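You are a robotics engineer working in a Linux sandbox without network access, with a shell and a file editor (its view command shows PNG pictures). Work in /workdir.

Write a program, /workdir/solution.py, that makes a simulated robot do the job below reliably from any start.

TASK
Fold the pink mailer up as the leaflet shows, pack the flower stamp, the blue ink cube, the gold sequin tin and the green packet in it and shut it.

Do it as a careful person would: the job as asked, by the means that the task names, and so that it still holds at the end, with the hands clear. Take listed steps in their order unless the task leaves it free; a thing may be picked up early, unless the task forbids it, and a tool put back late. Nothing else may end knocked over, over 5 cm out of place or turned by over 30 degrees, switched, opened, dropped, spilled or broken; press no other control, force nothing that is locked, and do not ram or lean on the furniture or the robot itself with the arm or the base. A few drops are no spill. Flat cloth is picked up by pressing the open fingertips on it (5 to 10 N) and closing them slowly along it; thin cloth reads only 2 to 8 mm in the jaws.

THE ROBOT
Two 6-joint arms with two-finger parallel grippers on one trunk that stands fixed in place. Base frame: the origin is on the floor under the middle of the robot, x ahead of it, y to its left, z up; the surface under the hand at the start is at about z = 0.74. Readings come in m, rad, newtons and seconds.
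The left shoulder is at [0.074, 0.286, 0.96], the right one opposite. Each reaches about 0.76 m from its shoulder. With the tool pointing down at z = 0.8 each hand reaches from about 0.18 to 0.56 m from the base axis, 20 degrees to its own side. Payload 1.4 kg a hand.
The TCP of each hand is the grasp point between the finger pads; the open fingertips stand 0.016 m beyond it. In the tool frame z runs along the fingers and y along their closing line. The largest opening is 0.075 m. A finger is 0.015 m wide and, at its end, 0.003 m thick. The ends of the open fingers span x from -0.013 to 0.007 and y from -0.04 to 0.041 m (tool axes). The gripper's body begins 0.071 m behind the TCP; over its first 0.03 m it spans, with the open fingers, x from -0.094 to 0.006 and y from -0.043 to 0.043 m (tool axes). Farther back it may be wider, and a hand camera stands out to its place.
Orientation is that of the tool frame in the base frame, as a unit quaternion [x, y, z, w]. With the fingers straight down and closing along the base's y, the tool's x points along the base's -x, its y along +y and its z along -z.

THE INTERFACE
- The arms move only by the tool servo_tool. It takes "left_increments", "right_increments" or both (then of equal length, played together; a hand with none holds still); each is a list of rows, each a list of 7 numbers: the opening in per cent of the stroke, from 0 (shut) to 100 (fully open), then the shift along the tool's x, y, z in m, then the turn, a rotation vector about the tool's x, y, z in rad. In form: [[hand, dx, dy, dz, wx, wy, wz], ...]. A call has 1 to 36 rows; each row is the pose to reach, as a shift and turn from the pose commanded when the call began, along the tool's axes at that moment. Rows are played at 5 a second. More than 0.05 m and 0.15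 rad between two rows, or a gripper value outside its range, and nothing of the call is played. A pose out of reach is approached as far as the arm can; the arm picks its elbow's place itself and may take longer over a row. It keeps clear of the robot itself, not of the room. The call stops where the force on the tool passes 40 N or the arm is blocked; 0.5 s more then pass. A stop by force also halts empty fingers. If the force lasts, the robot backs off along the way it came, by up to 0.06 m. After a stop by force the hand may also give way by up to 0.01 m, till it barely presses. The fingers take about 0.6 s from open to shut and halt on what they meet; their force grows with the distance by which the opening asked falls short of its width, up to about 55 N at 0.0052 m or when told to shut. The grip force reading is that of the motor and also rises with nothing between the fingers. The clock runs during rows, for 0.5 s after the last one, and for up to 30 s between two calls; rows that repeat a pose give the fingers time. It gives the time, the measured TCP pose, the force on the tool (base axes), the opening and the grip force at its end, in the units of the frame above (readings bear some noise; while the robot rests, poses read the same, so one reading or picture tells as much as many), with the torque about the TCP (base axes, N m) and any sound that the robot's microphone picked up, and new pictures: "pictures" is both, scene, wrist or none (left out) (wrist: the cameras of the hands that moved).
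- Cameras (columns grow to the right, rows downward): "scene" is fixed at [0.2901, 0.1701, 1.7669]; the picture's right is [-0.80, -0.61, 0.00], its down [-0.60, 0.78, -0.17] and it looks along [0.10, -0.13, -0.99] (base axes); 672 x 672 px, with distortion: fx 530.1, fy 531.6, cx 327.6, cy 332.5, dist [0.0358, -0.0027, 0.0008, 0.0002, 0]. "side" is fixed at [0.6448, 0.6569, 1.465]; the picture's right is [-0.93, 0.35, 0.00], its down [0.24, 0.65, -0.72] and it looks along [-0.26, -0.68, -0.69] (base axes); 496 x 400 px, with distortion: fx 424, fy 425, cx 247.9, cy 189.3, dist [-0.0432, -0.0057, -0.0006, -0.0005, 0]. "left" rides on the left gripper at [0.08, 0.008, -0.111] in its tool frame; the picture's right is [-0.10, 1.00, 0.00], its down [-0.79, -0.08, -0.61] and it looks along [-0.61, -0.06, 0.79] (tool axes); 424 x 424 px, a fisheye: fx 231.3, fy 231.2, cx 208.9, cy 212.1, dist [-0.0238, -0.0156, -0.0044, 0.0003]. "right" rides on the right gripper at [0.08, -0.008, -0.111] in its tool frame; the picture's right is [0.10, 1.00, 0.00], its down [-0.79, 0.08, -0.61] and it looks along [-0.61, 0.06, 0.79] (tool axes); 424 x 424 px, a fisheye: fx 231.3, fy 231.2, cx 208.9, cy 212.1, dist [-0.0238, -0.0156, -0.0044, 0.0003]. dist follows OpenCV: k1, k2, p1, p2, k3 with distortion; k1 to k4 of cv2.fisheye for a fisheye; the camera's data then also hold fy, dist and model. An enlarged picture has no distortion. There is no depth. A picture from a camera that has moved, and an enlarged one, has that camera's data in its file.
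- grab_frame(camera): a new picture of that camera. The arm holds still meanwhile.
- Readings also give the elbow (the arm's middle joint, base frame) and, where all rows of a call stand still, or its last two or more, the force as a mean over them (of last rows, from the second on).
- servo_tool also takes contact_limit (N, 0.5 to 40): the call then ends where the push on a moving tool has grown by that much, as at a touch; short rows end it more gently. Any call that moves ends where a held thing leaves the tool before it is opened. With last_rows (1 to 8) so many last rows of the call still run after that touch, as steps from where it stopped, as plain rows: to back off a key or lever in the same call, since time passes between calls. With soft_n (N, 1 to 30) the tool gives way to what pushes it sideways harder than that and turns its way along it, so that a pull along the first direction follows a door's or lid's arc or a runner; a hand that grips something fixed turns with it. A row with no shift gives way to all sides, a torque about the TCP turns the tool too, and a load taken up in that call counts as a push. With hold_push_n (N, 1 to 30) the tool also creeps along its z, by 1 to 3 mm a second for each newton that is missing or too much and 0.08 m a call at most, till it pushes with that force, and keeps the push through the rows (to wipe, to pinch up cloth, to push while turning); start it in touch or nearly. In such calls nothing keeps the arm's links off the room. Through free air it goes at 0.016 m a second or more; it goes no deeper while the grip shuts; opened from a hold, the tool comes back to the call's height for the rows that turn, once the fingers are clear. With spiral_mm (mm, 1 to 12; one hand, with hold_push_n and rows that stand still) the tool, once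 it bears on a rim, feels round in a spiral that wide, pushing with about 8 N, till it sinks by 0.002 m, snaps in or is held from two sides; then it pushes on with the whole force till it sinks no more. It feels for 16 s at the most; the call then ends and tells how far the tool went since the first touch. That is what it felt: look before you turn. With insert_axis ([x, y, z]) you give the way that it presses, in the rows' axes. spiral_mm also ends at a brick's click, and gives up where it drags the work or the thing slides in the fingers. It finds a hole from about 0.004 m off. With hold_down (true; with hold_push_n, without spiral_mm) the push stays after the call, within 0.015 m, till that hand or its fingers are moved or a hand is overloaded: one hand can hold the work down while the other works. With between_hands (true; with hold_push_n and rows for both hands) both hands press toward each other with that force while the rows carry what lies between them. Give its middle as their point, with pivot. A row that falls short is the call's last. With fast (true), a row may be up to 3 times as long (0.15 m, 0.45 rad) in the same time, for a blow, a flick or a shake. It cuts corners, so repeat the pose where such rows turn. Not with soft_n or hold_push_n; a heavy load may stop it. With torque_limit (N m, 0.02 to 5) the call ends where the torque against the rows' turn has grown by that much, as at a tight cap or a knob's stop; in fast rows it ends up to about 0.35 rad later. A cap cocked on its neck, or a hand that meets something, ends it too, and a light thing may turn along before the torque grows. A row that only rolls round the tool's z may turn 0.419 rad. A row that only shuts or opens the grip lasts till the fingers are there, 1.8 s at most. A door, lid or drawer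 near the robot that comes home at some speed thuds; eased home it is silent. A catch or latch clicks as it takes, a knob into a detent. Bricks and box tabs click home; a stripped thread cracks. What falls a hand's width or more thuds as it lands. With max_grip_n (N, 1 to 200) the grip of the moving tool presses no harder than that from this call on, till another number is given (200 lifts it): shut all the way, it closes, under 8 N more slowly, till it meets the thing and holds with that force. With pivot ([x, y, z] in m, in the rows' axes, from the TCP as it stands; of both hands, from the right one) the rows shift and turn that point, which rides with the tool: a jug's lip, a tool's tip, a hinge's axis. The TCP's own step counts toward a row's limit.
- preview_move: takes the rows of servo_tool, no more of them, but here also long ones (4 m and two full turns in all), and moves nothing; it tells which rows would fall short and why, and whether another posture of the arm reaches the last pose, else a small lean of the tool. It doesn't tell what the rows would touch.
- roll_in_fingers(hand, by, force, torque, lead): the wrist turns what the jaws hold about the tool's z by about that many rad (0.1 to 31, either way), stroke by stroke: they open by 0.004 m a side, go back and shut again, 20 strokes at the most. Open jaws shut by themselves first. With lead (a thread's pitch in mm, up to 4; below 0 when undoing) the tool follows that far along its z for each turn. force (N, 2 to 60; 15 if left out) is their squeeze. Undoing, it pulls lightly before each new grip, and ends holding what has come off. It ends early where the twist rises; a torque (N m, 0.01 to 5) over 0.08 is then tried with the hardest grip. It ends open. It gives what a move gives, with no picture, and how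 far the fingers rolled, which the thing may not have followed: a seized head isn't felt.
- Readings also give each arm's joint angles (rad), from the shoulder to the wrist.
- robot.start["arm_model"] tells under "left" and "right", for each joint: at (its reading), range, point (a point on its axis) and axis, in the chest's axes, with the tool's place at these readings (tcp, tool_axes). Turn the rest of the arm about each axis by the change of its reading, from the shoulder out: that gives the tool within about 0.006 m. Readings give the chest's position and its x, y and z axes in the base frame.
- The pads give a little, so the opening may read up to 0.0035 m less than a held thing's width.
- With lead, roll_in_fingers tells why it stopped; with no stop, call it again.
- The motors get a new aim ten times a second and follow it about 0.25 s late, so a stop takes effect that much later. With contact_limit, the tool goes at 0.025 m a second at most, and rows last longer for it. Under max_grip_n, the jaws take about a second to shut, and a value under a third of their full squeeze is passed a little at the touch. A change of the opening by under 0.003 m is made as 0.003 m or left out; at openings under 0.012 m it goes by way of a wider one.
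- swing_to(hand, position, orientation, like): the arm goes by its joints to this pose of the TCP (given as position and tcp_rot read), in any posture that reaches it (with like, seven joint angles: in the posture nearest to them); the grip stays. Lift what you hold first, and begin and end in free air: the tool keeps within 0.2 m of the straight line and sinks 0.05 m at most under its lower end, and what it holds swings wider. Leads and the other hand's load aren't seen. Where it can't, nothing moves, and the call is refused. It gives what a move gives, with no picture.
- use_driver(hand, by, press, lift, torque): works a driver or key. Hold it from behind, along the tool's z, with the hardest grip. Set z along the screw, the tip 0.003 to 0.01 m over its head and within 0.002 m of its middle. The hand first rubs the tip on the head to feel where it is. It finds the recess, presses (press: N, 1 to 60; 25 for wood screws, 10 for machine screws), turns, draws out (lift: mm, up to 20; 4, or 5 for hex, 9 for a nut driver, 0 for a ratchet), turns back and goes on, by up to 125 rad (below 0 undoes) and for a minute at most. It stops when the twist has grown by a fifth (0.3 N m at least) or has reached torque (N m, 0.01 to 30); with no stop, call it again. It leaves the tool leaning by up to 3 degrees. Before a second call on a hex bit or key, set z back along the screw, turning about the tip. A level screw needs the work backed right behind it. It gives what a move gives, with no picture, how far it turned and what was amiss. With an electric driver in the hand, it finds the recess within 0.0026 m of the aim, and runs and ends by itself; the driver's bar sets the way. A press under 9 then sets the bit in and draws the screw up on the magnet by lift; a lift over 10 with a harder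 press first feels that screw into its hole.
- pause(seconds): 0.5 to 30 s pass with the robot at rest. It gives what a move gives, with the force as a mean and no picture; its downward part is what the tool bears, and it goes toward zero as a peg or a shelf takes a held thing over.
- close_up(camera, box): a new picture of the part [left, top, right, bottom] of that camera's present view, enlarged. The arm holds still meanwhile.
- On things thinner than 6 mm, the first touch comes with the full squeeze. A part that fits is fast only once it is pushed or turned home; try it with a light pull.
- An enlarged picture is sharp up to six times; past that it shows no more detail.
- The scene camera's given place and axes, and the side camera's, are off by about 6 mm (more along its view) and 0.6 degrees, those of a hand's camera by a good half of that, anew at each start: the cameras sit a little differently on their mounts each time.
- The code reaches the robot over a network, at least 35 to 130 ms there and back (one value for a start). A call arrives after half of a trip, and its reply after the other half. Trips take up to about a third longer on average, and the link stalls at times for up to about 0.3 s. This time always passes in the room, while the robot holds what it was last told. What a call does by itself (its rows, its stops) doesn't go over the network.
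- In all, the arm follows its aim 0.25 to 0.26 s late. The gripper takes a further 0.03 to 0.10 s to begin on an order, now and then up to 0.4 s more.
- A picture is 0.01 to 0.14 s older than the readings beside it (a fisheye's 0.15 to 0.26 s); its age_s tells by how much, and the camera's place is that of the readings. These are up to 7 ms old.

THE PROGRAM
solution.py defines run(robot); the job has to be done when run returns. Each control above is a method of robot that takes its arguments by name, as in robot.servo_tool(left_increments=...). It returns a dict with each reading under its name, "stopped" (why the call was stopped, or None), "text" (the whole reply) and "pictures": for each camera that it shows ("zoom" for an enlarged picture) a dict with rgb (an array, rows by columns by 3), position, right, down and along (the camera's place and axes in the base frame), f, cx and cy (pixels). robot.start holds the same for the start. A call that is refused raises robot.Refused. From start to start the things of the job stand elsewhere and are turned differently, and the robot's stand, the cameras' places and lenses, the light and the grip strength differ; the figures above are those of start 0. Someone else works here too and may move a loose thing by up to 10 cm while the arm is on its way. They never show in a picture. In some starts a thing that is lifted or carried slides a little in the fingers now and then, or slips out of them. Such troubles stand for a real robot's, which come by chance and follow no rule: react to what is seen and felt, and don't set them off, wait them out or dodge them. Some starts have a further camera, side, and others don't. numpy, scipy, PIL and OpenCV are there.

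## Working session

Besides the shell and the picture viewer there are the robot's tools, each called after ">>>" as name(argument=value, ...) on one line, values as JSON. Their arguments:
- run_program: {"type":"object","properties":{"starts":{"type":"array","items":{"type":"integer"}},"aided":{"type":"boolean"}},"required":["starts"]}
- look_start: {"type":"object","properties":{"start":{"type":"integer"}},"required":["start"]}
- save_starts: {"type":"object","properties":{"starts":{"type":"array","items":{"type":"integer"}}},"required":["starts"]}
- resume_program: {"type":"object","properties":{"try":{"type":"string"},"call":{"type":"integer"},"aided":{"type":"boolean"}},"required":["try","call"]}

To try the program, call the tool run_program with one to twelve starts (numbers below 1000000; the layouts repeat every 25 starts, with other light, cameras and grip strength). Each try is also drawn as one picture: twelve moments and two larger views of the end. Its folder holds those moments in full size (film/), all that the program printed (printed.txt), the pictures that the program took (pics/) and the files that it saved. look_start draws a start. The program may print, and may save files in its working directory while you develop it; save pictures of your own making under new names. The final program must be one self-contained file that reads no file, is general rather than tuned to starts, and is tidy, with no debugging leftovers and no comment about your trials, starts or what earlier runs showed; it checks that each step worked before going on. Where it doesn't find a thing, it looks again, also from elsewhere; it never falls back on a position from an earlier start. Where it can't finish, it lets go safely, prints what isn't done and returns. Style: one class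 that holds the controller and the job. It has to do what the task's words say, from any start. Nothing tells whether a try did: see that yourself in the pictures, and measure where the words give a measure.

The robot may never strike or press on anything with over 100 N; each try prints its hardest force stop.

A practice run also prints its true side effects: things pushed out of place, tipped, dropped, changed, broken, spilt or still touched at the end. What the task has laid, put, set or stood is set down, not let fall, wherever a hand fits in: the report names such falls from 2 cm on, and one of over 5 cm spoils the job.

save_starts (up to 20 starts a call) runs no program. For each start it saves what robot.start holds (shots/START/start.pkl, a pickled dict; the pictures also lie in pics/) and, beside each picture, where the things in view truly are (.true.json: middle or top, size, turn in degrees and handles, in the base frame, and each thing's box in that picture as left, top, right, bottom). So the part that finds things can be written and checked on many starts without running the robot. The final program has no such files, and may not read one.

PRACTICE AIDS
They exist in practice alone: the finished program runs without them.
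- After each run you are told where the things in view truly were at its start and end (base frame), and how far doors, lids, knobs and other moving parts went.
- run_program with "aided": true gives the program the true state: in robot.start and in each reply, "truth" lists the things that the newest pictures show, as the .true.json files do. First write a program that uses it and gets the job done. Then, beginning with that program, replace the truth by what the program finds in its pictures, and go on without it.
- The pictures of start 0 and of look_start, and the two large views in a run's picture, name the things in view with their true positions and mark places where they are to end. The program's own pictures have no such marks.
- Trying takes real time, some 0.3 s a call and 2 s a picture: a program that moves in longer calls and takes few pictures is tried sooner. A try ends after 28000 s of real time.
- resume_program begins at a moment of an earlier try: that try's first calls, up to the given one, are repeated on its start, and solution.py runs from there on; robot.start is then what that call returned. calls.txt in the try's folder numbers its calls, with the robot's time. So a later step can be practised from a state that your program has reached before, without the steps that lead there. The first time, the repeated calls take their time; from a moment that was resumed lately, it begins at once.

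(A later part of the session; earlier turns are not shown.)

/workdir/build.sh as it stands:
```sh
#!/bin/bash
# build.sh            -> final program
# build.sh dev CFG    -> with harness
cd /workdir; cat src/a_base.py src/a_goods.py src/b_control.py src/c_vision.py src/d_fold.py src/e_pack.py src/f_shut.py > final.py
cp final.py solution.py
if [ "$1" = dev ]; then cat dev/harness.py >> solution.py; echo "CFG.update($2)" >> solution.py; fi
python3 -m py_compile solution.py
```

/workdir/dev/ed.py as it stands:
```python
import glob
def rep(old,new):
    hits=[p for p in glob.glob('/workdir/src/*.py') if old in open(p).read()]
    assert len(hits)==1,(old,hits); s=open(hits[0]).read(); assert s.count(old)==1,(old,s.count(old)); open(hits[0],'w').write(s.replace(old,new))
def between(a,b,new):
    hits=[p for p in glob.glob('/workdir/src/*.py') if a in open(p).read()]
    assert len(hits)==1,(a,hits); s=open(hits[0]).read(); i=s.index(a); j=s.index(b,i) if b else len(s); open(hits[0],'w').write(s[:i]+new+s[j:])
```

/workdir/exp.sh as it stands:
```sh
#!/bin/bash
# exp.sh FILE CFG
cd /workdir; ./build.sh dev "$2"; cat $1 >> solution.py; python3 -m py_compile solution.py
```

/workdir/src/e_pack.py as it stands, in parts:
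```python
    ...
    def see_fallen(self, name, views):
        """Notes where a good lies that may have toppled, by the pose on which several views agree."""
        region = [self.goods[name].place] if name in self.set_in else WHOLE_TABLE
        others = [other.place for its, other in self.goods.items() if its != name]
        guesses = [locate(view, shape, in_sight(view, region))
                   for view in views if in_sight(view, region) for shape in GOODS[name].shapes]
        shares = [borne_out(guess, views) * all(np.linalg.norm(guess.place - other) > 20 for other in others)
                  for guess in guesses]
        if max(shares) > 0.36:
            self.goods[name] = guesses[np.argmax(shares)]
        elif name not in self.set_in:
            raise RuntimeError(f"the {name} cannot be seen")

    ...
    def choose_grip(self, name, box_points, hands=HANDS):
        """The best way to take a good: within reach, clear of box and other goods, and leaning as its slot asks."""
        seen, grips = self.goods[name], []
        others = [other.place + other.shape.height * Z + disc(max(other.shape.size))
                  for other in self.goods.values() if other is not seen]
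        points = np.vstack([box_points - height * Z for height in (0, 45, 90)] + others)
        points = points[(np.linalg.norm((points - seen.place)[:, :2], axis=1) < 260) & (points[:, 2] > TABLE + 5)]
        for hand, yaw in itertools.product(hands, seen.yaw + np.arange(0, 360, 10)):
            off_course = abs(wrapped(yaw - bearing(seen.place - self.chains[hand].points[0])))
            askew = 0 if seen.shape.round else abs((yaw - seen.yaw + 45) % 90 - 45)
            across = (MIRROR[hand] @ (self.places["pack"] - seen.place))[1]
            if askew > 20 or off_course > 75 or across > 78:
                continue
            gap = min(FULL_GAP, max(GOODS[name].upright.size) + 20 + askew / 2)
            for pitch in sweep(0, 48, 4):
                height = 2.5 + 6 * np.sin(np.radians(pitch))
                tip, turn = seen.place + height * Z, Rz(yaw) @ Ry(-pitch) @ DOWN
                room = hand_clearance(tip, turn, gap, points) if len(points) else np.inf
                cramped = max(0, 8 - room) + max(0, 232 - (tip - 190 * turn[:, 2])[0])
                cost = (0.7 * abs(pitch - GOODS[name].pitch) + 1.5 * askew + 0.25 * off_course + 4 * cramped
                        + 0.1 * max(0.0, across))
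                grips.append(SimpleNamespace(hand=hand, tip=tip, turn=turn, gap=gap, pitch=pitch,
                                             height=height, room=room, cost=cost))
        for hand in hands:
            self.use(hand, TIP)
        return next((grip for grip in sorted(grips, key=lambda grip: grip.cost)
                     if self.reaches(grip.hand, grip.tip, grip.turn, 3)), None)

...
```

View /workdir/v/a.png

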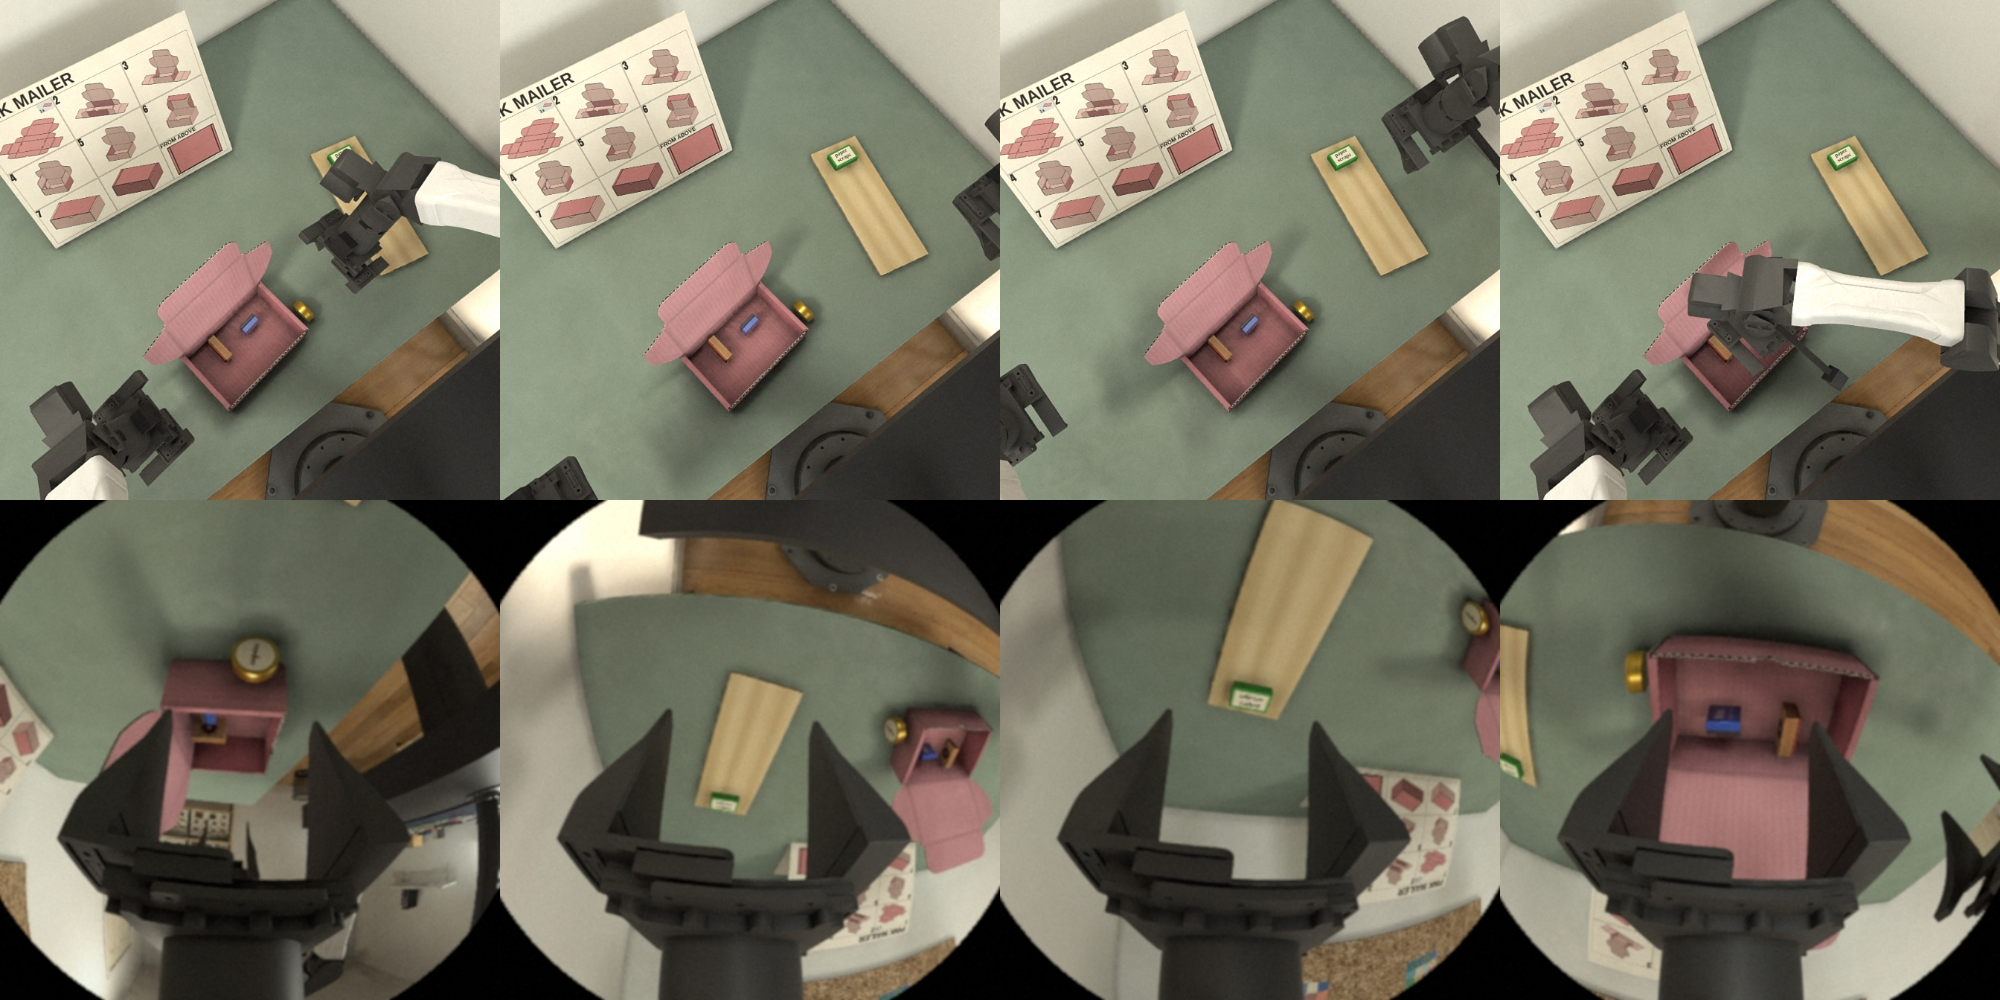

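```bash
cd /workdir && python3 - <<'E'
exec(open('/workdir/dev/ed.py').read())
rep("if max(shares) > 0.36:","if max(shares) > (0.36 if name in self.set_in else 0.2):")
rep("height = 2.5 + 6 * np.sin(np.radians(pitch))","height = 2.5 + 6 * np.sin(np.radians(pitch)) + 0.4 * (seen.shape.height - 17)")
E
grep -n "^== 12" runs/132_start2012/log.txt; ./exp.sh dev/exp41.py "resume=('132_start2012',12),seed=3,loud=False,ys=(100,150)"
```

```text
196:== 12 packing the gold sequin tin @464 t=760.8 real=298
```

>>> resume_program(try="132_start2012", call=464, aided=true)

```text
start 2012: the program ran to its end; ended at 1190 s after 247 calls; force stops 0; side effects: none; picture: runs/133_start2012/film.png
truly, at the start (base frame, m): pink mailer middle [0.445, 0.045, 0.741], turned -89.0 degrees; flower stamp middle [0.395, -0.292, 0.757], turned -95.0 degrees; pink mailer inside top [0.449, 0.045, 0.743], turned -89.0 degrees; blue ink cube middle [0.467, -0.305, 0.757], turned -109.0 degrees; gold sequin tin middle [0.54, -0.319, 0.757], turned -101.0 degrees; green packet middle [0.611, -0.332, 0.757], turned -97.0 degrees; pink mailer right inner wall middle [0.45, -0.154, 0.741], turned to 0.0 degrees (shut 90.0, open 0.0); pink mailer right front ear middle [0.357, -0.08, 0.741], turned to -0.0 degrees (shut 90.0, open 0.0); pink mailer front wall middle [0.353, 0.043, 0.741], turned to 0.0 degrees (shut 90.0, open 0.0); pink mailer right wall top middle [0.449, -0.12, 0.741], turned to 0.0 degrees (shut 90.0, open 0.0); swap goods board middle [0.503, -0.312, 0.744], turned -101.0 degrees; pink mailer right outer wall middle [0.449, -0.085, 0.741], turned to 0.0 degrees (shut 90.0, open 0.0); pink mailer left front ear middle [0.351, 0.165, 0.741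], turned to -0.0 degrees (shut 90.0, open 0.0); pink mailer left outer wall middle [0.442, 0.175, 0.741], turned to 0.0 degrees (shut 90.0, open 0.0); pink mailer right back ear middle [0.54, -0.075, 0.741], turned to 0.0 degrees (shut 90.0, open 0.0); pink mailer left wall top middle [0.441, 0.21, 0.741], turned to 0.0 degrees (shut 90.0, open 0.0)
truly, at the end (base frame, m): pink mailer middle [0.408, 0.077, 0.741], turned -83.0 degrees; flower stamp middle [0.434, 0.116, 0.761], turned 8.0 degrees; blue ink cube middle [0.435, 0.045, 0.761], turned -170.0 degrees; gold sequin tin middle [0.38, 0.108, 0.751], turned 132.0 degrees; green packet middle [0.384, 0.041, 0.751], turned 100.0 degrees; pink mailer right wall top middle [0.421, -0.017, 0.805], turned to 89.9 degrees (shut 90.0, open 0.0); pink mailer left wall top middle [0.396, 0.172, 0.805], turned to 90.3 degrees (shut 90.0, open 0.0); pink mailer right outer wall middle [0.421, -0.021, 0.773], turned to 89.6 degrees (shut 90.0, open 0.0); pink mailer left outer wall middle [0.396, 0.175, 0.773], turned to 89.6 degrees (shut 90.0, open 0.0); pink mailer right lid wing middle [0.42, -0.009, 0.779], turned to 89.1 degrees (shut 90.0, open 0.0); pink mailer right inner wall middle [0.42, -0.014, 0.774], turned to 89.5 degrees (shut 90.0, open 0.0); pink mailer left lid wing middle [0.398, 0.163, 0.779], turned to 90.5 degrees (shut 90.0, open 0.0); pink mailer left inner wall middle [0.397, 0.168, 0.773], turned to 89.0 degrees (shut 90.0, open 0.0); pink mailer lid middle [0.409, 0.077, 0.802], turned to 91.5 degrees (shut 90.0, open 0.0); pink mailer tuck flap middle [0.35, 0.07, 0.772], turned to 88.1 degrees (shut 90.0, open 0.0); pink mailer front wall middle [0.347, 0.069, 0.773], turned to 89.7 degrees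 (shut 90.0, open 0.0)
truly, parts that move: pink mailer right inner wall turns from 90 (shut) to 0 (open) degrees: 0 at the start, 0 to 89.7 on the way, 89.5 at the end; pink mailer right front ear turns from 90 (shut) to 0 (open) degrees: -0 at the start, -0 to 89.5 on the way, 89.5 at the end; pink mailer front wall turns from 90 (shut) to 0 (open) degrees: 0 at the start, 0 to 90.2 on the way, 89.7 at the end; pink mailer right wall top turns from 90 (shut) to 0 (open) degrees: 0 at the start, 0 to 89.9 on the way, 89.9 at the end; pink mailer right outer wall turns from 90 (shut) to 0 (open) degrees: 0 at the start, 0 to 90.4 on the way, 89.6 at the end; pink mailer left front ear turns from 90 (shut) to 0 (open) degrees: -0 at the start, -0 to 89.5 on the way, 89.5 at the end; pink mailer left outer wall turns from 90 (shut) to 0 (open) degrees: 0 at the start, 0 to 89.6 on the way, 89.6 at the end; pink mailer right back ear turns from 90 (shut) to 0 (open) degrees: 0 at the start, 0 to 0 on the way, 0 at the end
resumed 132_start2012 12
dropped gold sequin tin [0.427, -0.105, 0.748] 129.0 180 493
dropped green packet [0.445, -0.069, 0.758] 174.0 90 575
   FALLEN green packet #603 0.48 [441. -70. 740.] 350 h=54 56s ([0.445, -0.069, 0.758], 174.0, 90)
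ALL DONE
```

```bash
cd /workdir && cp -r src src_133 && ./build.sh dev "loud=False"
```

```text
(no output)
```

>>> run_program(starts=[4000,4002,4003,4005,4006,4008,4010,4011,4013,4016,4018,4021])

```text
start 4000: the program ran to its end; ended at 830 s after 535 calls; force stops 0; side effects: none; picture: runs/134_start4000/film.png
truly, at the start (base frame, m): pink mailer middle [0.308, 0.145, 0.741], turned -109.0 degrees; flower stamp middle [0.435, -0.31, 0.757], turned 41.0 degrees; pink mailer inside top [0.312, 0.144, 0.743], turned -109.0 degrees; blue ink cube middle [0.393, -0.25, 0.757], turned 27.0 degrees; gold sequin tin middle [0.35, -0.189, 0.757], turned 35.0 degrees; green packet middle [0.308, -0.13, 0.757], turned 39.0 degrees; swap goods board middle [0.372, -0.22, 0.744], turned 35.0 degrees; pink mailer right outer wall middle [0.265, 0.023, 0.741], turned to 0.0 degrees (shut 90.0, open 0.0); pink mailer right wall top middle [0.254, -0.01, 0.741], turned to 0.0 degrees (shut 90.0, open 0.0); pink mailer right front ear middle [0.181, 0.06, 0.741], turned to -0.0 degrees (shut 90.0, open 0.0); pink mailer right inner wall middle [0.242, -0.043, 0.741], turned to 0.0 degrees (shut 90.0, open 0.0); pink mailer right back ear middle [0.354, -0.001, 0.741], turned to 0.0 degrees (shut 90.0, open 0.0); pink mailer front wall middle [0.22, 0.176, 0.741], turned to 0.0 degrees (shut 90.0, open 0.0); pink mailer back wall middle [0.396, 0.115, 0.741], turned to -0.0 degrees (shut 90.0, open 0.0); pink mailer right lid wing middle [0.447, -0.02, 0.741], turned to 0.0 degrees (shut 90.0, open 0.0); pink mailer lid middle [0.482, 0.084, 0.741], turned to -0.0 degrees (shut 90.0, open 0.0)
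truly, at the end (base frame, m): pink mailer middle [0.418, 0.068, 0.741], turned -83.0 degrees; flower stamp middle [0.444, 0.104, 0.751], turned 7.0 degrees; pink mailer inside top [0.422, 0.068, 0.743], turned -83.0 degrees; blue ink cube middle [0.463, 0.037, 0.751], turned 7.0 degrees; gold sequin tin middle [0.389, 0.096, 0.751], turned 21.0 degrees; green packet middle [0.402, 0.028, 0.751], turned 6.0 degrees; pink mailer right wall top middle [0.43, -0.027, 0.805], turned to 87.6 degrees (shut 90.0, open 0.0); pink mailer left wall top middle [0.406, 0.162, 0.804], turned to 90.5 degrees (shut 90.0, open 0.0); pink mailer right outer wall middle [0.431, -0.03, 0.773], turned to 89.6 degrees (shut 90.0, open 0.0); pink mailer right front ear middle [0.396, -0.031, 0.772], turned to 89.5 degrees (shut 90.0, open 0.0); pink mailer left outer wall middle [0.405, 0.165, 0.773], turned to 89.6 degrees (shut 90.0, open 0.0); pink mailer right inner wall middle [0.43, -0.023, 0.774], turned to 91.8 degrees (shut 90.0, open 0.0); pink mailer right lid wing middle [0.43, -0.018, 0.779], turned to 90.8 degrees (shut 90.0, open 0.0); pink mailer left lid wing middle [0.408, 0.154, 0.779], turned to 89.1 degrees (shut 90.0, open 0.0); pink mailer left inner wall middle [0.406, 0.158, 0.773], turned to 88.9 degrees (shut 90.0, open 0.0); pink mailer left front ear middle [0.372, 0.158, 0.772], turned to 89.5 degrees (shut 90.0, open 0.0)
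truly, parts that move: pink mailer right outer wall turns from 90 (shut) to 0 (open) degrees: 0 at the start, -11.8 to 90.4 on the way, 89.6 at the end; pink mailer right wall top turns from 90 (shut) to 0 (open) degrees: 0 at the start, -0.4 to 98.3 on the way, 87.6 at the end; pink mailer right front ear turns from 90 (shut) to 0 (open) degrees: -0 at the start, -57 to 153.6 on the way, 89.5 at the end; pink mailer right inner wall turns from 90 (shut) to 0 (open) degrees: 0 at the start, 0 to 111.3 on the way, 91.8 at the end; pink mailer right back ear turns from 90 (shut) to 0 (open) degrees: 0 at the start, -70.2 to 146.5 on the way, 89.5 at the end; pink mailer front wall turns from 90 (shut) to 0 (open) degrees: 0 at the start, 0 to 154.4 on the way, 89.5 at the end; pink mailer back wall turns from 90 (shut) to 0 (open) degrees: -0 at the start, -0.1 to 92.2 on the way, 91 at the end; pink mailer right lid wing turns from 90 (shut) to 0 (open) degrees: 0 at the start, 0 to 156 on the way, 90.8 at the end
ALL DONE

start 4002: the program ran to its end; ended at 808 s after 523 calls; force stops 0; side effects: none; picture: runs/134_start4002/film.png
truly, at the start (base frame, m): pink mailer middle [0.369, 0.15, 0.741], turned -109.0 degrees; flower stamp middle [0.366, -0.232, 0.757], turned -55.0 degrees; pink mailer inside top [0.373, 0.149, 0.743], turned -109.0 degrees; blue ink cube middle [0.43, -0.197, 0.757], turned -69.0 degrees; gold sequin tin middle [0.495, -0.161, 0.757], turned -61.0 degrees; green packet middle [0.559, -0.126, 0.757], turned -57.0 degrees; pink mailer front wall middle [0.281, 0.18, 0.741], turned to 0.0 degrees (shut 90.0, open 0.0); swap goods board middle [0.462, -0.179, 0.744], turned -61.0 degrees; pink mailer right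 front ear middle [0.243, 0.064, 0.741], turned to -0.0 degrees (shut 90.0, open 0.0); pink mailer right outer wall middle [0.327, 0.027, 0.741], turned to 0.0 degrees (shut 90.0, open 0.0); pink mailer right wall top middle [0.316, -0.006, 0.741], turned to 0.0 degrees (shut 90.0, open 0.0); pink mailer back wall middle [0.457, 0.12, 0.741], turned to -0.0 degrees (shut 90.0, open 0.0); pink mailer right inner wall middle [0.305, -0.038, 0.741], turned to 0.0 degrees (shut 90.0, open 0.0); pink mailer right back ear middle [0.416, 0.005, 0.741], turned to 0.0 degrees (shut 90.0, open 0.0); pink mailer left front ear middle [0.321, 0.296, 0.741], turned to -0.0 degrees (shut 90.0, open 0.0); pink mailer left outer wall middle [0.41, 0.273, 0.741], turned to 0.0 degrees (shut 90.0, open 0.0)
truly, at the end (base frame, m): pink mailer middle [0.427, 0.078, 0.741], turned -84.0 degrees; flower stamp middle [0.462, 0.115, 0.751], turned -83.0 degrees; pink mailer inside top [0.431, 0.078, 0.743], turned -84.0 degrees; blue ink cube middle [0.464, 0.046, 0.751], turned -85.0 degrees; gold sequin tin middle [0.396, 0.107, 0.751], turned -76.0 degrees; green packet middle [0.396, 0.039, 0.751], turned -85.0 degrees; pink mailer right wall top middle [0.437, -0.017, 0.805], turned to 89.7 degrees (shut 90.0, open 0.0); pink mailer left wall top middle [0.417, 0.172, 0.805], turned to 90.0 degrees (shut 90.0, open 0.0); swap goods board middle [0.469, -0.176, 0.744], turned -61.0 degrees; pink mailer right outer wall middle [0.437, -0.02, 0.773], turned to 89.6 degrees (shut 90.0, open 0.0); pink mailer left outer wall middle [0.416, 0.176, 0.773], turned to 89.6 degrees (shut 90.0, open 0.0); pink mailer right front ear middle [0.403, -0.02, 0.772], turned to 89.5 degrees (shut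 90.0, open 0.0); pink mailer right lid wing middle [0.437, -0.009, 0.779], turned to 89.4 degrees (shut 90.0, open 0.0); pink mailer right inner wall middle [0.437, -0.013, 0.774], turned to 89.6 degrees (shut 90.0, open 0.0); pink mailer left lid wing middle [0.418, 0.165, 0.779], turned to 89.7 degrees (shut 90.0, open 0.0); pink mailer left front ear middle [0.383, 0.169, 0.772], turned to 89.5 degrees (shut 90.0, open 0.0)
truly, parts that move: pink mailer front wall turns from 90 (shut) to 0 (open) degrees: 0 at the start, 0 to 156.6 on the way, 89.5 at the end; pink mailer right front ear turns from 90 (shut) to 0 (open) degrees: -0 at the start, -64.2 to 156.8 on the way, 89.5 at the end; pink mailer right outer wall turns from 90 (shut) to 0 (open) degrees: 0 at the start, -13.6 to 90.4 on the way, 89.6 at the end; pink mailer right wall top turns from 90 (shut) to 0 (open) degrees: 0 at the start, -0.3 to 98.4 on the way, 89.7 at the end; pink mailer back wall turns from 90 (shut) to 0 (open) degrees: -0 at the start, -0.1 to 92.2 on the way, 89.3 at the end; pink mailer right inner wall turns from 90 (shut) to 0 (open) degrees: 0 at the start, 0 to 106.5 on the way, 89.6 at the end; pink mailer right back ear turns from 90 (shut) to 0 (open) degrees: 0 at the start, -69.5 to 146.6 on the way, 89.6 at the end; pink mailer left front ear turns from 90 (shut) to 0 (open) degrees: -0 at the start, -64.2 to 157.6 on the way, 89.5 at the end
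ALL DONE

start 4003: the program ran to its end; ended at 848 s after 534 calls; force stops 0; side effects: none; picture: runs/134_start4003/film.png
truly, at the start (base frame, m): pink mailer middle [0.431, 0.226, 0.741], turned -117.0 degrees; flower stamp middle [0.371, -0.163, 0.757], turned -94.0 degrees; pink mailer inside top [0.434, 0.224, 0.743], turned -117.0 degrees; blue ink cube middle [0.442, -0.176, 0.757], turned -108.0 degrees; gold sequin tin middle [0.515, -0.189, 0.757], turned -100.0 degrees; green packet middle [0.587, -0.203, 0.757], turned -96.0 degrees; pink mailer right front ear middle [0.293, 0.159, 0.741], turned to -0.0 degrees (shut 90.0, open 0.0); pink mailer right outer wall middle [0.371, 0.111, 0.741], turned to 0.0 degrees (shut 90.0, open 0.0); pink mailer right wall top middle [0.355, 0.08, 0.741], turned to 0.0 degrees (shut 90.0, open 0.0); pink mailer right inner wall middle [0.34, 0.049, 0.741], turned to 0.0 degrees (shut 90.0, open 0.0); pink mailer front wall middle [0.348, 0.269, 0.741], turned to 0.0 degrees (shut 90.0, open 0.0); pink mailer right back ear middle [0.456, 0.075, 0.741], turned to 0.0 degrees (shut 90.0, open 0.0); pink mailer back wall middle [0.514, 0.184, 0.741], turned to -0.0 degrees (shut 90.0, open 0.0); swap goods board middle [0.479, -0.183, 0.744], turned -100.0 degrees; pink mailer right lid wing middle [0.545, 0.043, 0.741], turned to 0.0 degrees (shut 90.0, open 0.0); pink mailer left front ear middle [0.405, 0.377, 0.741], turned to -0.0 degrees (shut 90.0, open 0.0)
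truly, at the end (base frame, m): pink mailer middle [0.422, 0.074, 0.741], turned -82.0 degrees; flower stamp middle [0.452, 0.114, 0.751], turned -83.0 degrees; pink mailer inside top [0.426, 0.075, 0.743], turned -82.0 degrees; blue ink cube middle [0.462, 0.046, 0.751], turned -81.0 degrees; gold sequin tin middle [0.391, 0.103, 0.751], turned -103.0 degrees; green packet middle [0.398, 0.035, 0.751], turned -80.0 degrees; pink mailer right wall top middle [0.435, -0.02, 0.805], turned to 88.0 degrees (shut 90.0, open 0.0); pink mailer left wall top middle [0.409, 0.168, 0.805], turned to 90.3 degrees (shut 90.0, open 0.0); pink mailer right outer wall middle [0.436, -0.023, 0.773], turned to 89.6 degrees (shut 90.0, open 0.0); swap goods board middle [0.479, -0.183, 0.744], turned -100.0 degrees; pink mailer right front ear middle [0.402, -0.025, 0.772], turned to 89.5 degrees (shut 90.0, open 0.0); pink mailer left outer wall middle [0.408, 0.172, 0.773], turned to 89.6 degrees (shut 90.0, open 0.0); pink mailer right lid wing middle [0.435, -0.012, 0.779], turned to 89.1 degrees (shut 90.0, open 0.0); pink mailer right inner wall middle [0.435, -0.016, 0.774], turned to 91.4 degrees (shut 90.0, open 0.0); pink mailer left lid wing middle [0.411, 0.16, 0.779], turned to 90.0 degrees (shut 90.0, open 0.0); pink mailer left inner wall middle [0.409, 0.165, 0.773], turned to 89.1 degrees (shut 90.0, open 0.0)
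truly, parts that move: pink mailer right front ear turns from 90 (shut) to 0 (open) degrees: -0 at the start, -62.9 to 153.2 on the way, 89.5 at the end; pink mailer right outer wall turns from 90 (shut) to 0 (open) degrees: 0 at the start, -14.1 to 90.4 on the way, 89.6 at the end; pink mailer right wall top turns from 90 (shut) to 0 (open) degrees: 0 at the start, -0.3 to 98.3 on the way, 88 at the end; pink mailer right inner wall turns from 90 (shut) to 0 (open) degrees: 0 at the start, -0.1 to 110.9 on the way, 91.4 at the end; pink mailer front wall turns from 90 (shut) to 0 (open) degrees: 0 at the start, -0.1 to 156.2 on the way, 89.7 at the end; pink mailer right back ear turns from 90 (shut) to 0 (open) degrees: 0 at the start, -68.7 to 146.3 on the way, 89.5 at the end; pink mailer back wall turns from 90 (shut) to 0 (open) degrees: -0 at the start, -0.1 to 92.2 on the way, 89.4 at the end; pink mailer right lid wing turns from 90 (shut) to 0 (open) degrees: 0 at the start, 0 to 150.6 on the way, 89.1 at the end
ALL DONE

start 4005: the program ran to its end; ended at 919 s after 567 calls; force stops 0; side effects: none; picture: runs/134_start4005/film.png
truly, at the start (base frame, m): pink mailer middle [0.323, 0.194, 0.741], turned -99.0 degrees; flower stamp middle [0.503, -0.335, 0.757], turned 8.0 degrees; pink mailer inside top [0.327, 0.194, 0.743], turned -99.0 degrees; blue ink cube middle [0.502, -0.262, 0.757], turned -6.0 degrees; gold sequin tin middle [0.5, -0.188, 0.757], turned 2.0 degrees; green packet middle [0.498, -0.115, 0.757], turned 6.0 degrees; pink mailer right outer wall middle [0.302, 0.066, 0.741], turned to 0.0 degrees (shut 90.0, open 0.0); pink mailer right wall top middle [0.296, 0.032, 0.741], turned to 0.0 degrees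 (shut 90.0, open 0.0); pink mailer right back ear middle [0.394, 0.059, 0.741], turned to 0.0 degrees (shut 90.0, open 0.0); pink mailer right inner wall middle [0.291, -0.002, 0.741], turned to 0.0 degrees (shut 90.0, open 0.0); pink mailer right front ear middle [0.213, 0.088, 0.741], turned to -0.0 degrees (shut 90.0, open 0.0); pink mailer back wall middle [0.415, 0.179, 0.741], turned to -0.0 degrees (shut 90.0, open 0.0); swap goods board middle [0.501, -0.225, 0.744], turned 2.0 degrees; pink mailer right lid wing middle [0.488, 0.055, 0.741], turned to 0.0 degrees (shut 90.0, open 0.0); pink mailer front wall middle [0.231, 0.209, 0.741], turned to 0.0 degrees (shut 90.0, open 0.0); pink mailer lid middle [0.505, 0.165, 0.741], turned to -0.0 degrees (shut 90.0, open 0.0)
truly, at the end (base frame, m): pink mailer middle [0.418, 0.075, 0.741], turned -84.0 degrees; flower stamp middle [0.448, 0.115, 0.751], turned 7.0 degrees; pink mailer inside top [0.422, 0.076, 0.743], turned -84.0 degrees; blue ink cube middle [0.463, 0.047, 0.751], turned 6.0 degrees; gold sequin tin middle [0.388, 0.106, 0.751], turned 3.0 degrees; green packet middle [0.387, 0.037, 0.751], turned -84.0 degrees; pink mailer left wall top middle [0.408, 0.17, 0.805], turned to 90.4 degrees (shut 90.0, open 0.0); pink mailer left outer wall middle [0.407, 0.173, 0.773], turned to 89.6 degrees (shut 90.0, open 0.0); pink mailer right wall top middle [0.429, -0.019, 0.805], turned to 87.6 degrees (shut 90.0, open 0.0); pink mailer left lid wing middle [0.409, 0.162, 0.779], turned to 90.5 degrees (shut 90.0, open 0.0); pink mailer left front ear middle [0.374, 0.166, 0.772], turned to 89.5 degrees (shut 90.0, open 0.0); pink mailer left inner wall middle [0.408, 0.166, 0.773], turned to 89.0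 degrees (shut 90.0, open 0.0); pink mailer left back ear middle [0.441, 0.173, 0.771], turned to 89.6 degrees (shut 90.0, open 0.0); pink mailer right outer wall middle [0.429, -0.023, 0.773], turned to 89.6 degrees (shut 90.0, open 0.0); pink mailer right lid wing middle [0.428, -0.012, 0.779], turned to 89.2 degrees (shut 90.0, open 0.0); pink mailer right front ear middle [0.395, -0.023, 0.772], turned to 89.5 degrees (shut 90.0, open 0.0)
truly, parts that move: pink mailer right outer wall turns from 90 (shut) to 0 (open) degrees: 0 at the start, -16.7 to 90.4 on the way, 89.6 at the end; pink mailer right wall top turns from 90 (shut) to 0 (open) degrees: 0 at the start, -0.3 to 98.4 on the way, 87.6 at the end; pink mailer right back ear turns from 90 (shut) to 0 (open) degrees: 0 at the start, -71 to 147.4 on the way, 89.5 at the end; pink mailer right inner wall turns from 90 (shut) to 0 (open) degrees: 0 at the start, 0 to 109.8 on the way, 91.8 at the end; pink mailer right front ear turns from 90 (shut) to 0 (open) degrees: -0 at the start, -60.8 to 153.8 on the way, 89.5 at the end; pink mailer back wall turns from 90 (shut) to 0 (open) degrees: -0 at the start, -0.1 to 92.2 on the way, 89.3 at the end; pink mailer right lid wing turns from 90 (shut) to 0 (open) degrees: 0 at the start, 0 to 153.1 on the way, 89.2 at the end; pink mailer front wall turns from 90 (shut) to 0 (open) degrees: 0 at the start, 0 to 155.6 on the way, 89.6 at the end
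Trouble with packing the blue ink cube: the right hand does not hold the good.
Trouble with packing the green packet: the green packet does not lie well in the box.
ALL DONE

start 4006: the program ran to its end; ended at 829 s after 534 calls; force stops 0; side effects: none; picture: runs/134_start4006/film.png
truly, at the start (base frame, m): pink mailer middle [0.415, 0.061, 0.741], turned -68.0 degrees; flower stamp middle [0.378, -0.246, 0.757], turned -126.0 degrees; pink mailer inside top [0.418, 0.062, 0.743], turned -68.0 degrees; blue ink cube middle [0.433, -0.294, 0.757], turned -140.0 degrees; gold sequin tin middle [0.488, -0.343, 0.757], turned -132.0 degrees; green packet middle [0.543, -0.392, 0.757], turned -128.0 degrees; pink mailer front wall middle [0.329, 0.026, 0.741], turned to 0.0 degrees (shut 90.0, open 0.0); pink mailer left front ear middle [0.284, 0.14, 0.741], turned to -0.0 degrees (shut 90.0, open 0.0); pink mailer right front ear middle [0.375, -0.087, 0.741], turned to -0.0 degrees (shut 90.0, open 0.0); pink mailer left outer wall middle [0.366, 0.181, 0.741], turned to 0.0 degrees (shut 90.0, open 0.0); pink mailer left wall top middle [0.353, 0.214, 0.741], turned to 0.0 degrees (shut 90.0, open 0.0); pink mailer left inner wall middle [0.34, 0.245, 0.741], turned to 0.0 degrees (shut 90.0, open 0.0); pink mailer right outer wall middle [0.463, -0.06, 0.741], turned to 0.0 degrees (shut 90.0, open 0.0); swap goods board middle [0.461, -0.319, 0.744], turned -132.0 degrees; pink mailer back wall middle [0.501, 0.096, 0.741], turned to -0.0 degrees (shut 90.0, open 0.0); pink mailer right wall top middle [0.476, -0.092, 0.741], turned to 0.0 degrees (shut 90.0, open 0.0)
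truly, at the end (base frame, m): pink mailer middle [0.418, 0.071, 0.741], turned -82.0 degrees; pink mailer inside top [0.422, 0.072, 0.743], turned -82.0 degrees; green packet middle [0.392, 0.031, 0.751], turned -80.0 degrees; pink mailer left wall top middle [0.405, 0.165, 0.805], turned to 90.4 degrees (shut 90.0, open 0.0); pink mailer left outer wall middle [0.404, 0.169, 0.773], turned to 89.6 degrees (shut 90.0, open 0.0); pink mailer right wall top middle [0.431, -0.023, 0.805], turned to 88.3 degrees (shut 90.0, open 0.0); pink mailer left lid wing middle [0.407, 0.158, 0.779], turned to 89.4 degrees (shut 90.0, open 0.0); pink mailer left inner wall middle [0.405, 0.162, 0.773], turned to 88.9 degrees (shut 90.0, open 0.0); pink mailer left front ear middle [0.371, 0.161, 0.772], turned to 89.5 degrees (shut 90.0, open 0.0); pink mailer left back ear middle [0.438, 0.17, 0.771], turned to 89.6 degrees (shut 90.0, open 0.0); pink mailer right outer wall middle [0.431, -0.026, 0.773], turned to 89.6 degrees (shut 90.0, open 0.0); pink mailer right front ear middle [0.397, -0.028, 0.772], turned to 89.5 degrees (shut 90.0, open 0.0); pink mailer right lid wing middle [0.431, -0.015, 0.779], turned to 89.4 degrees (shut 90.0, open 0.0); pink mailer right inner wall middle [0.43, -0.019, 0.774], turned to 91.1 degrees (shut 90.0, open 0.0); pink mailer right back ear middle [0.464, -0.018, 0.771], turned to 89.5 degrees (shut 90.0, open 0.0); pink mailer lid middle [0.419, 0.071, 0.802], turned to 91.5 degrees (shut 90.0, open 0.0)
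truly, parts that move: pink mailer front wall turns from 90 (shut) to 0 (open) degrees: 0 at the start, -0.6 to 156.4 on the way, 89.4 at the end; pink mailer left front ear turns from 90 (shut) to 0 (open) degrees: -0 at the start, -63.4 to 155.1 on the way, 89.5 at the end; pink mailer right front ear turns from 90 (shut) to 0 (open) degrees: -0 at the start, -63.4 to 154 on the way, 89.5 at the end; pink mailer left outer wall turns from 90 (shut) to 0 (open) degrees: 0 at the start, 0 to 90.4 on the way, 89.6 at the end; pink mailer left wall top turns from 90 (shut) to 0 (open) degrees: 0 at the start, 0 to 98.5 on the way, 90.4 at the end; pink mailer left inner wall turns from 90 (shut) to 0 (open) degrees: 0 at the start, 0 to 105.4 on the way, 88.9 at the end; pink mailer right outer wall turns from 90 (shut) to 0 (open) degrees: 0 at the start, -12.6 to 90.4 on the way, 89.6 at the end; pink mailer back wall turns from 90 (shut) to 0 (open) degrees: -0 at the start, -0.1 to 92.2 on the way, 91.2 at the end
ALL DONE

start 4008: the program ran to its end; ended at 807 s after 507 calls; force stops 0; side effects: none; picture: runs/134_start4008/film.png
truly, at the start (base frame, m): pink mailer middle [0.396, 0.203, 0.741], turned -73.0 degrees; flower stamp middle [0.613, -0.247, 0.757], turned 75.0 degrees; pink mailer inside top [0.4, 0.204, 0.743], turned -73.0 degrees; blue ink cube middle [0.545, -0.22, 0.757], turned 61.0 degrees; gold sequin tin middle [0.476, -0.193, 0.757], turned 69.0 degrees; green packet middle [0.408, -0.166, 0.757], turned 73.0 degrees; pink mailer front wall middle [0.308, 0.175, 0.741], turned to 0.0 degrees (shut 90.0, open 0.0); pink mailer right front ear middle [0.345, 0.059, 0.741], turned to -0.0 degrees (shut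 90.0, open 0.0); swap goods board middle [0.51, -0.206, 0.744], turned 69.0 degrees; pink mailer right outer wall middle [0.435, 0.079, 0.741], turned to 0.0 degrees (shut 90.0, open 0.0); pink mailer right wall top middle [0.446, 0.045, 0.741], turned to 0.0 degrees (shut 90.0, open 0.0); pink mailer right inner wall middle [0.456, 0.013, 0.741], turned to 0.0 degrees (shut 90.0, open 0.0); pink mailer left front ear middle [0.272, 0.292, 0.741], turned to -0.0 degrees (shut 90.0, open 0.0); pink mailer right back ear middle [0.521, 0.113, 0.741], turned to 0.0 degrees (shut 90.0, open 0.0); pink mailer back wall middle [0.485, 0.23, 0.741], turned to -0.0 degrees (shut 90.0, open 0.0); pink mailer left outer wall middle [0.358, 0.327, 0.741], turned to 0.0 degrees (shut 90.0, open 0.0)
truly, at the end (base frame, m): pink mailer middle [0.412, 0.077, 0.741], turned -82.0 degrees; flower stamp middle [0.445, 0.118, 0.751], turned 97.0 degrees; pink mailer inside top [0.416, 0.078, 0.743], turned -82.0 degrees; blue ink cube middle [0.456, 0.05, 0.751], turned 97.0 degrees; gold sequin tin middle [0.38, 0.107, 0.751], turned 74.0 degrees; green packet middle [0.384, 0.039, 0.751], turned 99.0 degrees; pink mailer left wall top middle [0.399, 0.171, 0.804], turned to 91.1 degrees (shut 90.0, open 0.0); pink mailer right wall top middle [0.426, -0.017, 0.805], turned to 86.5 degrees (shut 90.0, open 0.0); pink mailer left outer wall middle [0.398, 0.175, 0.773], turned to 89.6 degrees (shut 90.0, open 0.0); pink mailer right outer wall middle [0.426, -0.021, 0.773], turned to 89.6 degrees (shut 90.0, open 0.0); pink mailer right front ear middle [0.392, -0.022, 0.772], turned to 89.5 degrees (shut 90.0, open 0.0); pink mailer right lid wing middle [0.425, -0.009, 0.779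], turned to 89.1 degrees (shut 90.0, open 0.0); pink mailer right inner wall middle [0.425, -0.013, 0.774], turned to 92.8 degrees (shut 90.0, open 0.0); pink mailer left lid wing middle [0.401, 0.163, 0.779], turned to 90.8 degrees (shut 90.0, open 0.0); pink mailer left inner wall middle [0.399, 0.167, 0.773], turned to 88.2 degrees (shut 90.0, open 0.0); pink mailer left front ear middle [0.365, 0.166, 0.772], turned to 89.5 degrees (shut 90.0, open 0.0)
truly, parts that move: pink mailer front wall turns from 90 (shut) to 0 (open) degrees: 0 at the start, 0 to 156.3 on the way, 89.6 at the end; pink mailer right front ear turns from 90 (shut) to 0 (open) degrees: -0 at the start, -63.1 to 156.5 on the way, 89.5 at the end; pink mailer right outer wall turns from 90 (shut) to 0 (open) degrees: 0 at the start, -15.2 to 90.4 on the way, 89.6 at the end; pink mailer right wall top turns from 90 (shut) to 0 (open) degrees: 0 at the start, -0.3 to 98.2 on the way, 86.5 at the end; pink mailer right inner wall turns from 90 (shut) to 0 (open) degrees: 0 at the start, 0 to 110.4 on the way, 92.8 at the end; pink mailer left front ear turns from 90 (shut) to 0 (open) degrees: -0 at the start, -63.1 to 158.2 on the way, 89.5 at the end; pink mailer right back ear turns from 90 (shut) to 0 (open) degrees: 0 at the start, -68.4 to 145.6 on the way, 89.6 at the end; pink mailer back wall turns from 90 (shut) to 0 (open) degrees: -0 at the start, -0.1 to 92.2 on the way, 89.3 at the end
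ALL DONE

start 4010: the program ran to its end; ended at 871 s after 547 calls; force stops 0; side effects: none; picture: runs/134_start4010/film.png
truly, at the start (base frame, m): pink mailer middle [0.414, 0.229, 0.741], turned -67.0 degrees; flower stamp middle [0.561, -0.329, 0.757], turned 5.0 degrees; pink mailer inside top [0.418, 0.23, 0.743], turned -67.0 degrees; blue ink cube middle [0.563, -0.256, 0.757], turned -9.0 degrees; gold sequin tin middle [0.564, -0.182, 0.757], turned -1.0 degrees; green packet middle [0.566, -0.109, 0.757], turned 3.0 degrees; pink mailer front wall middle [0.329, 0.193, 0.741], turned to 0.0 degrees (shut 90.0, open 0.0); pink mailer right front ear middle [0.377, 0.081, 0.741], turned to -0.0 degrees (shut 90.0, open 0.0); pink mailer right outer wall middle [0.465, 0.109, 0.741], turned to 0.0 degrees (shut 90.0, open 0.0); pink mailer right wall top middle [0.478, 0.077, 0.741], turned to 0.0 degrees (shut 90.0, open 0.0); swap goods board middle [0.563, -0.219, 0.744], turned -1.0 degrees; pink mailer left front ear middle [0.282, 0.306, 0.741], turned to -0.0 degrees (shut 90.0, open 0.0); pink mailer right inner wall middle [0.492, 0.045, 0.741], turned to 0.0 degrees (shut 90.0, open 0.0); pink mailer left outer wall middle [0.364, 0.349, 0.741], turned to 0.0 degrees (shut 90.0, open 0.0); pink mailer right back ear middle [0.546, 0.152, 0.741], turned to 0.0 degrees (shut 90.0, open 0.0); pink mailer back wall middle [0.5, 0.265, 0.741], turned to -0.0 degrees (shut 90.0, open 0.0)
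truly, at the end (base frame, m): pink mailer middle [0.408, 0.074, 0.741], turned -83.0 degrees; flower stamp middle [0.435, 0.113, 0.751], turned 8.0 degrees; pink mailer inside top [0.412, 0.075, 0.743], turned -83.0 degrees; blue ink cube middle [0.451, 0.048, 0.751], turned 8.0 degrees; gold sequin tin middle [0.377, 0.105, 0.751], turned 22.0 degrees; green packet middle [0.389, 0.037, 0.751], turned 6.0 degrees; pink mailer right wall top middle [0.42, -0.02, 0.805], turned to 89.7 degrees (shut 90.0, open 0.0); pink mailer left wall top middle [0.396, 0.169, 0.805], turned to 90.4 degrees (shut 90.0, open 0.0); pink mailer left outer wall middle [0.396, 0.172, 0.773], turned to 89.6 degrees (shut 90.0, open 0.0); pink mailer right outer wall middle [0.421, -0.023, 0.773], turned to 89.6 degrees (shut 90.0, open 0.0); pink mailer right front ear middle [0.386, -0.024, 0.772], turned to 89.5 degrees (shut 90.0, open 0.0); pink mailer right lid wing middle [0.42, -0.012, 0.779], turned to 89.1 degrees (shut 90.0, open 0.0); pink mailer right inner wall middle [0.42, -0.016, 0.774], turned to 89.7 degrees (shut 90.0, open 0.0); pink mailer left inner wall middle [0.397, 0.165, 0.773], turned to 89.0 degrees (shut 90.0, open 0.0); pink mailer left lid wing middle [0.398, 0.16, 0.779], turned to 91.6 degrees (shut 90.0, open 0.0); pink mailer left front ear middle [0.362, 0.164, 0.772], turned to 89.5 degrees (shut 90.0, open 0.0)
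truly, parts that move: pink mailer front wall turns from 90 (shut) to 0 (open) degrees: 0 at the start, 0 to 156 on the way, 89.6 at the end; pink mailer right front ear turns from 90 (shut) to 0 (open) degrees: -0 at the start, -62.2 to 153.4 on the way, 89.5 at the end; pink mailer right outer wall turns from 90 (shut) to 0 (open) degrees: 0 at the start, -13.6 to 90.4 on the way, 89.6 at the end; pink mailer right wall top turns from 90 (shut) to 0 (open) degrees: 0 at the start, -0.4 to 98.4 on the way, 89.7 at the end; pink mailer left front ear turns from 90 (shut) to 0 (open) degrees: -0 at the start, -62.2 to 157.7 on the way, 89.5 at the end; pink mailer right inner wall turns from 90 (shut) to 0 (open) degrees: 0 at the start, 0 to 108.5 on the way, 89.7 at the end; pink mailer left outer wall turns from 90 (shut) to 0 (open) degrees: 0 at the start, 0 to 90.4 on the way, 89.6 at the end; pink mailer right back ear turns from 90 (shut) to 0 (open) degrees: 0 at the start, -68.8 to 146.6 on the way, 89.6 at the end
ALL DONE

start 4011: the program ran to its end; ended at 842 s after 534 calls; force stops 0; side effects: none; picture: runs/134_start4011/film.png
truly, at the start (base frame, m): pink mailer middle [0.331, 0.162, 0.741], turned -76.0 degrees; flower stamp middle [0.663, 0.039, 0.757], turned 169.0 degrees; pink mailer inside top [0.335, 0.163, 0.743], turned -76.0 degrees; blue ink cube middle [0.641, -0.031, 0.757], turned 155.0 degrees; gold sequin tin middle [0.62, -0.102, 0.757], turned 163.0 degrees; green packet middle [0.598, -0.171, 0.757], turned 167.0 degrees; pink mailer back wall middle [0.421, 0.186, 0.741], turned to -0.0 degrees (shut 90.0, open 0.0); pink mailer front wall middle [0.241, 0.139, 0.741], turned to 0.0 degrees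 (shut 90.0, open 0.0); pink mailer left outer wall middle [0.299, 0.288, 0.741], turned to 0.0 degrees (shut 90.0, open 0.0); pink mailer right outer wall middle [0.364, 0.036, 0.741], turned to 0.0 degrees (shut 90.0, open 0.0); pink mailer left back ear middle [0.389, 0.304, 0.741], turned to 0.0 degrees (shut 90.0, open 0.0); pink mailer right back ear middle [0.45, 0.067, 0.741], turned to 0.0 degrees (shut 90.0, open 0.0); pink mailer lid middle [0.51, 0.208, 0.741], turned to -0.0 degrees (shut 90.0, open 0.0); pink mailer left wall top middle [0.29, 0.322, 0.741], turned to 0.0 degrees (shut 90.0, open 0.0); pink mailer left front ear middle [0.212, 0.258, 0.741], turned to -0.0 degrees (shut 90.0, open 0.0); pink mailer right wall top middle [0.372, 0.003, 0.741], turned to 0.0 degrees (shut 90.0, open 0.0)
truly, at the end (base frame, m): pink mailer middle [0.409, 0.068, 0.741], turned -83.0 degrees; flower stamp middle [0.434, 0.109, 0.751], turned -172.0 degrees; pink mailer inside top [0.413, 0.069, 0.743], turned -83.0 degrees; blue ink cube middle [0.455, 0.039, 0.751], turned 98.0 degrees; gold sequin tin middle [0.377, 0.097, 0.751], turned 145.0 degrees; green packet middle [0.393, 0.031, 0.751], turned -173.0 degrees; pink mailer right wall top middle [0.422, -0.026, 0.805], turned to 88.4 degrees (shut 90.0, open 0.0); pink mailer left wall top middle [0.397, 0.162, 0.804], turned to 90.8 degrees (shut 90.0, open 0.0); pink mailer right outer wall middle [0.422, -0.03, 0.773], turned to 89.6 degrees (shut 90.0, open 0.0); pink mailer left outer wall middle [0.397, 0.166, 0.773], turned to 89.6 degrees (shut 90.0, open 0.0); pink mailer right front ear middle [0.388, -0.031, 0.772], turned to 89.5 degrees (shut 90.0, open 0.0); pink mailer right lid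 wing middle [0.421, -0.019, 0.779], turned to 89.1 degrees (shut 90.0, open 0.0); pink mailer right inner wall middle [0.421, -0.023, 0.774], turned to 91.0 degrees (shut 90.0, open 0.0); pink mailer left lid wing middle [0.399, 0.154, 0.779], turned to 89.7 degrees (shut 90.0, open 0.0); pink mailer left inner wall middle [0.397, 0.159, 0.773], turned to 88.6 degrees (shut 90.0, open 0.0); pink mailer left front ear middle [0.363, 0.158, 0.772], turned to 89.5 degrees (shut 90.0, open 0.0)
truly, parts that move: pink mailer back wall turns from 90 (shut) to 0 (open) degrees: -0 at the start, -0.1 to 92.2 on the way, 89.3 at the end; pink mailer front wall turns from 90 (shut) to 0 (open) degrees: 0 at the start, 0 to 155.9 on the way, 89.5 at the end; pink mailer left outer wall turns from 90 (shut) to 0 (open) degrees: 0 at the start, 0 to 90.4 on the way, 89.6 at the end; pink mailer right outer wall turns from 90 (shut) to 0 (open) degrees: 0 at the start, -16 to 90.4 on the way, 89.6 at the end; pink mailer left back ear turns from 90 (shut) to 0 (open) degrees: 0 at the start, -66.9 to 152.3 on the way, 89.5 at the end; pink mailer right back ear turns from 90 (shut) to 0 (open) degrees: 0 at the start, -66.9 to 144.7 on the way, 89.6 at the end; pink mailer lid turns from 90 (shut) to 0 (open) degrees: -0 at the start, -24.2 to 91.5 on the way, 91.5 at the end; pink mailer left wall top turns from 90 (shut) to 0 (open) degrees: 0 at the start, 0 to 98.3 on the way, 90.8 at the end
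ALL DONE

start 4013: the program ran to its end; ended at 808 s after 518 calls; force stops 0; side effects: none; picture: runs/134_start4013/film.png
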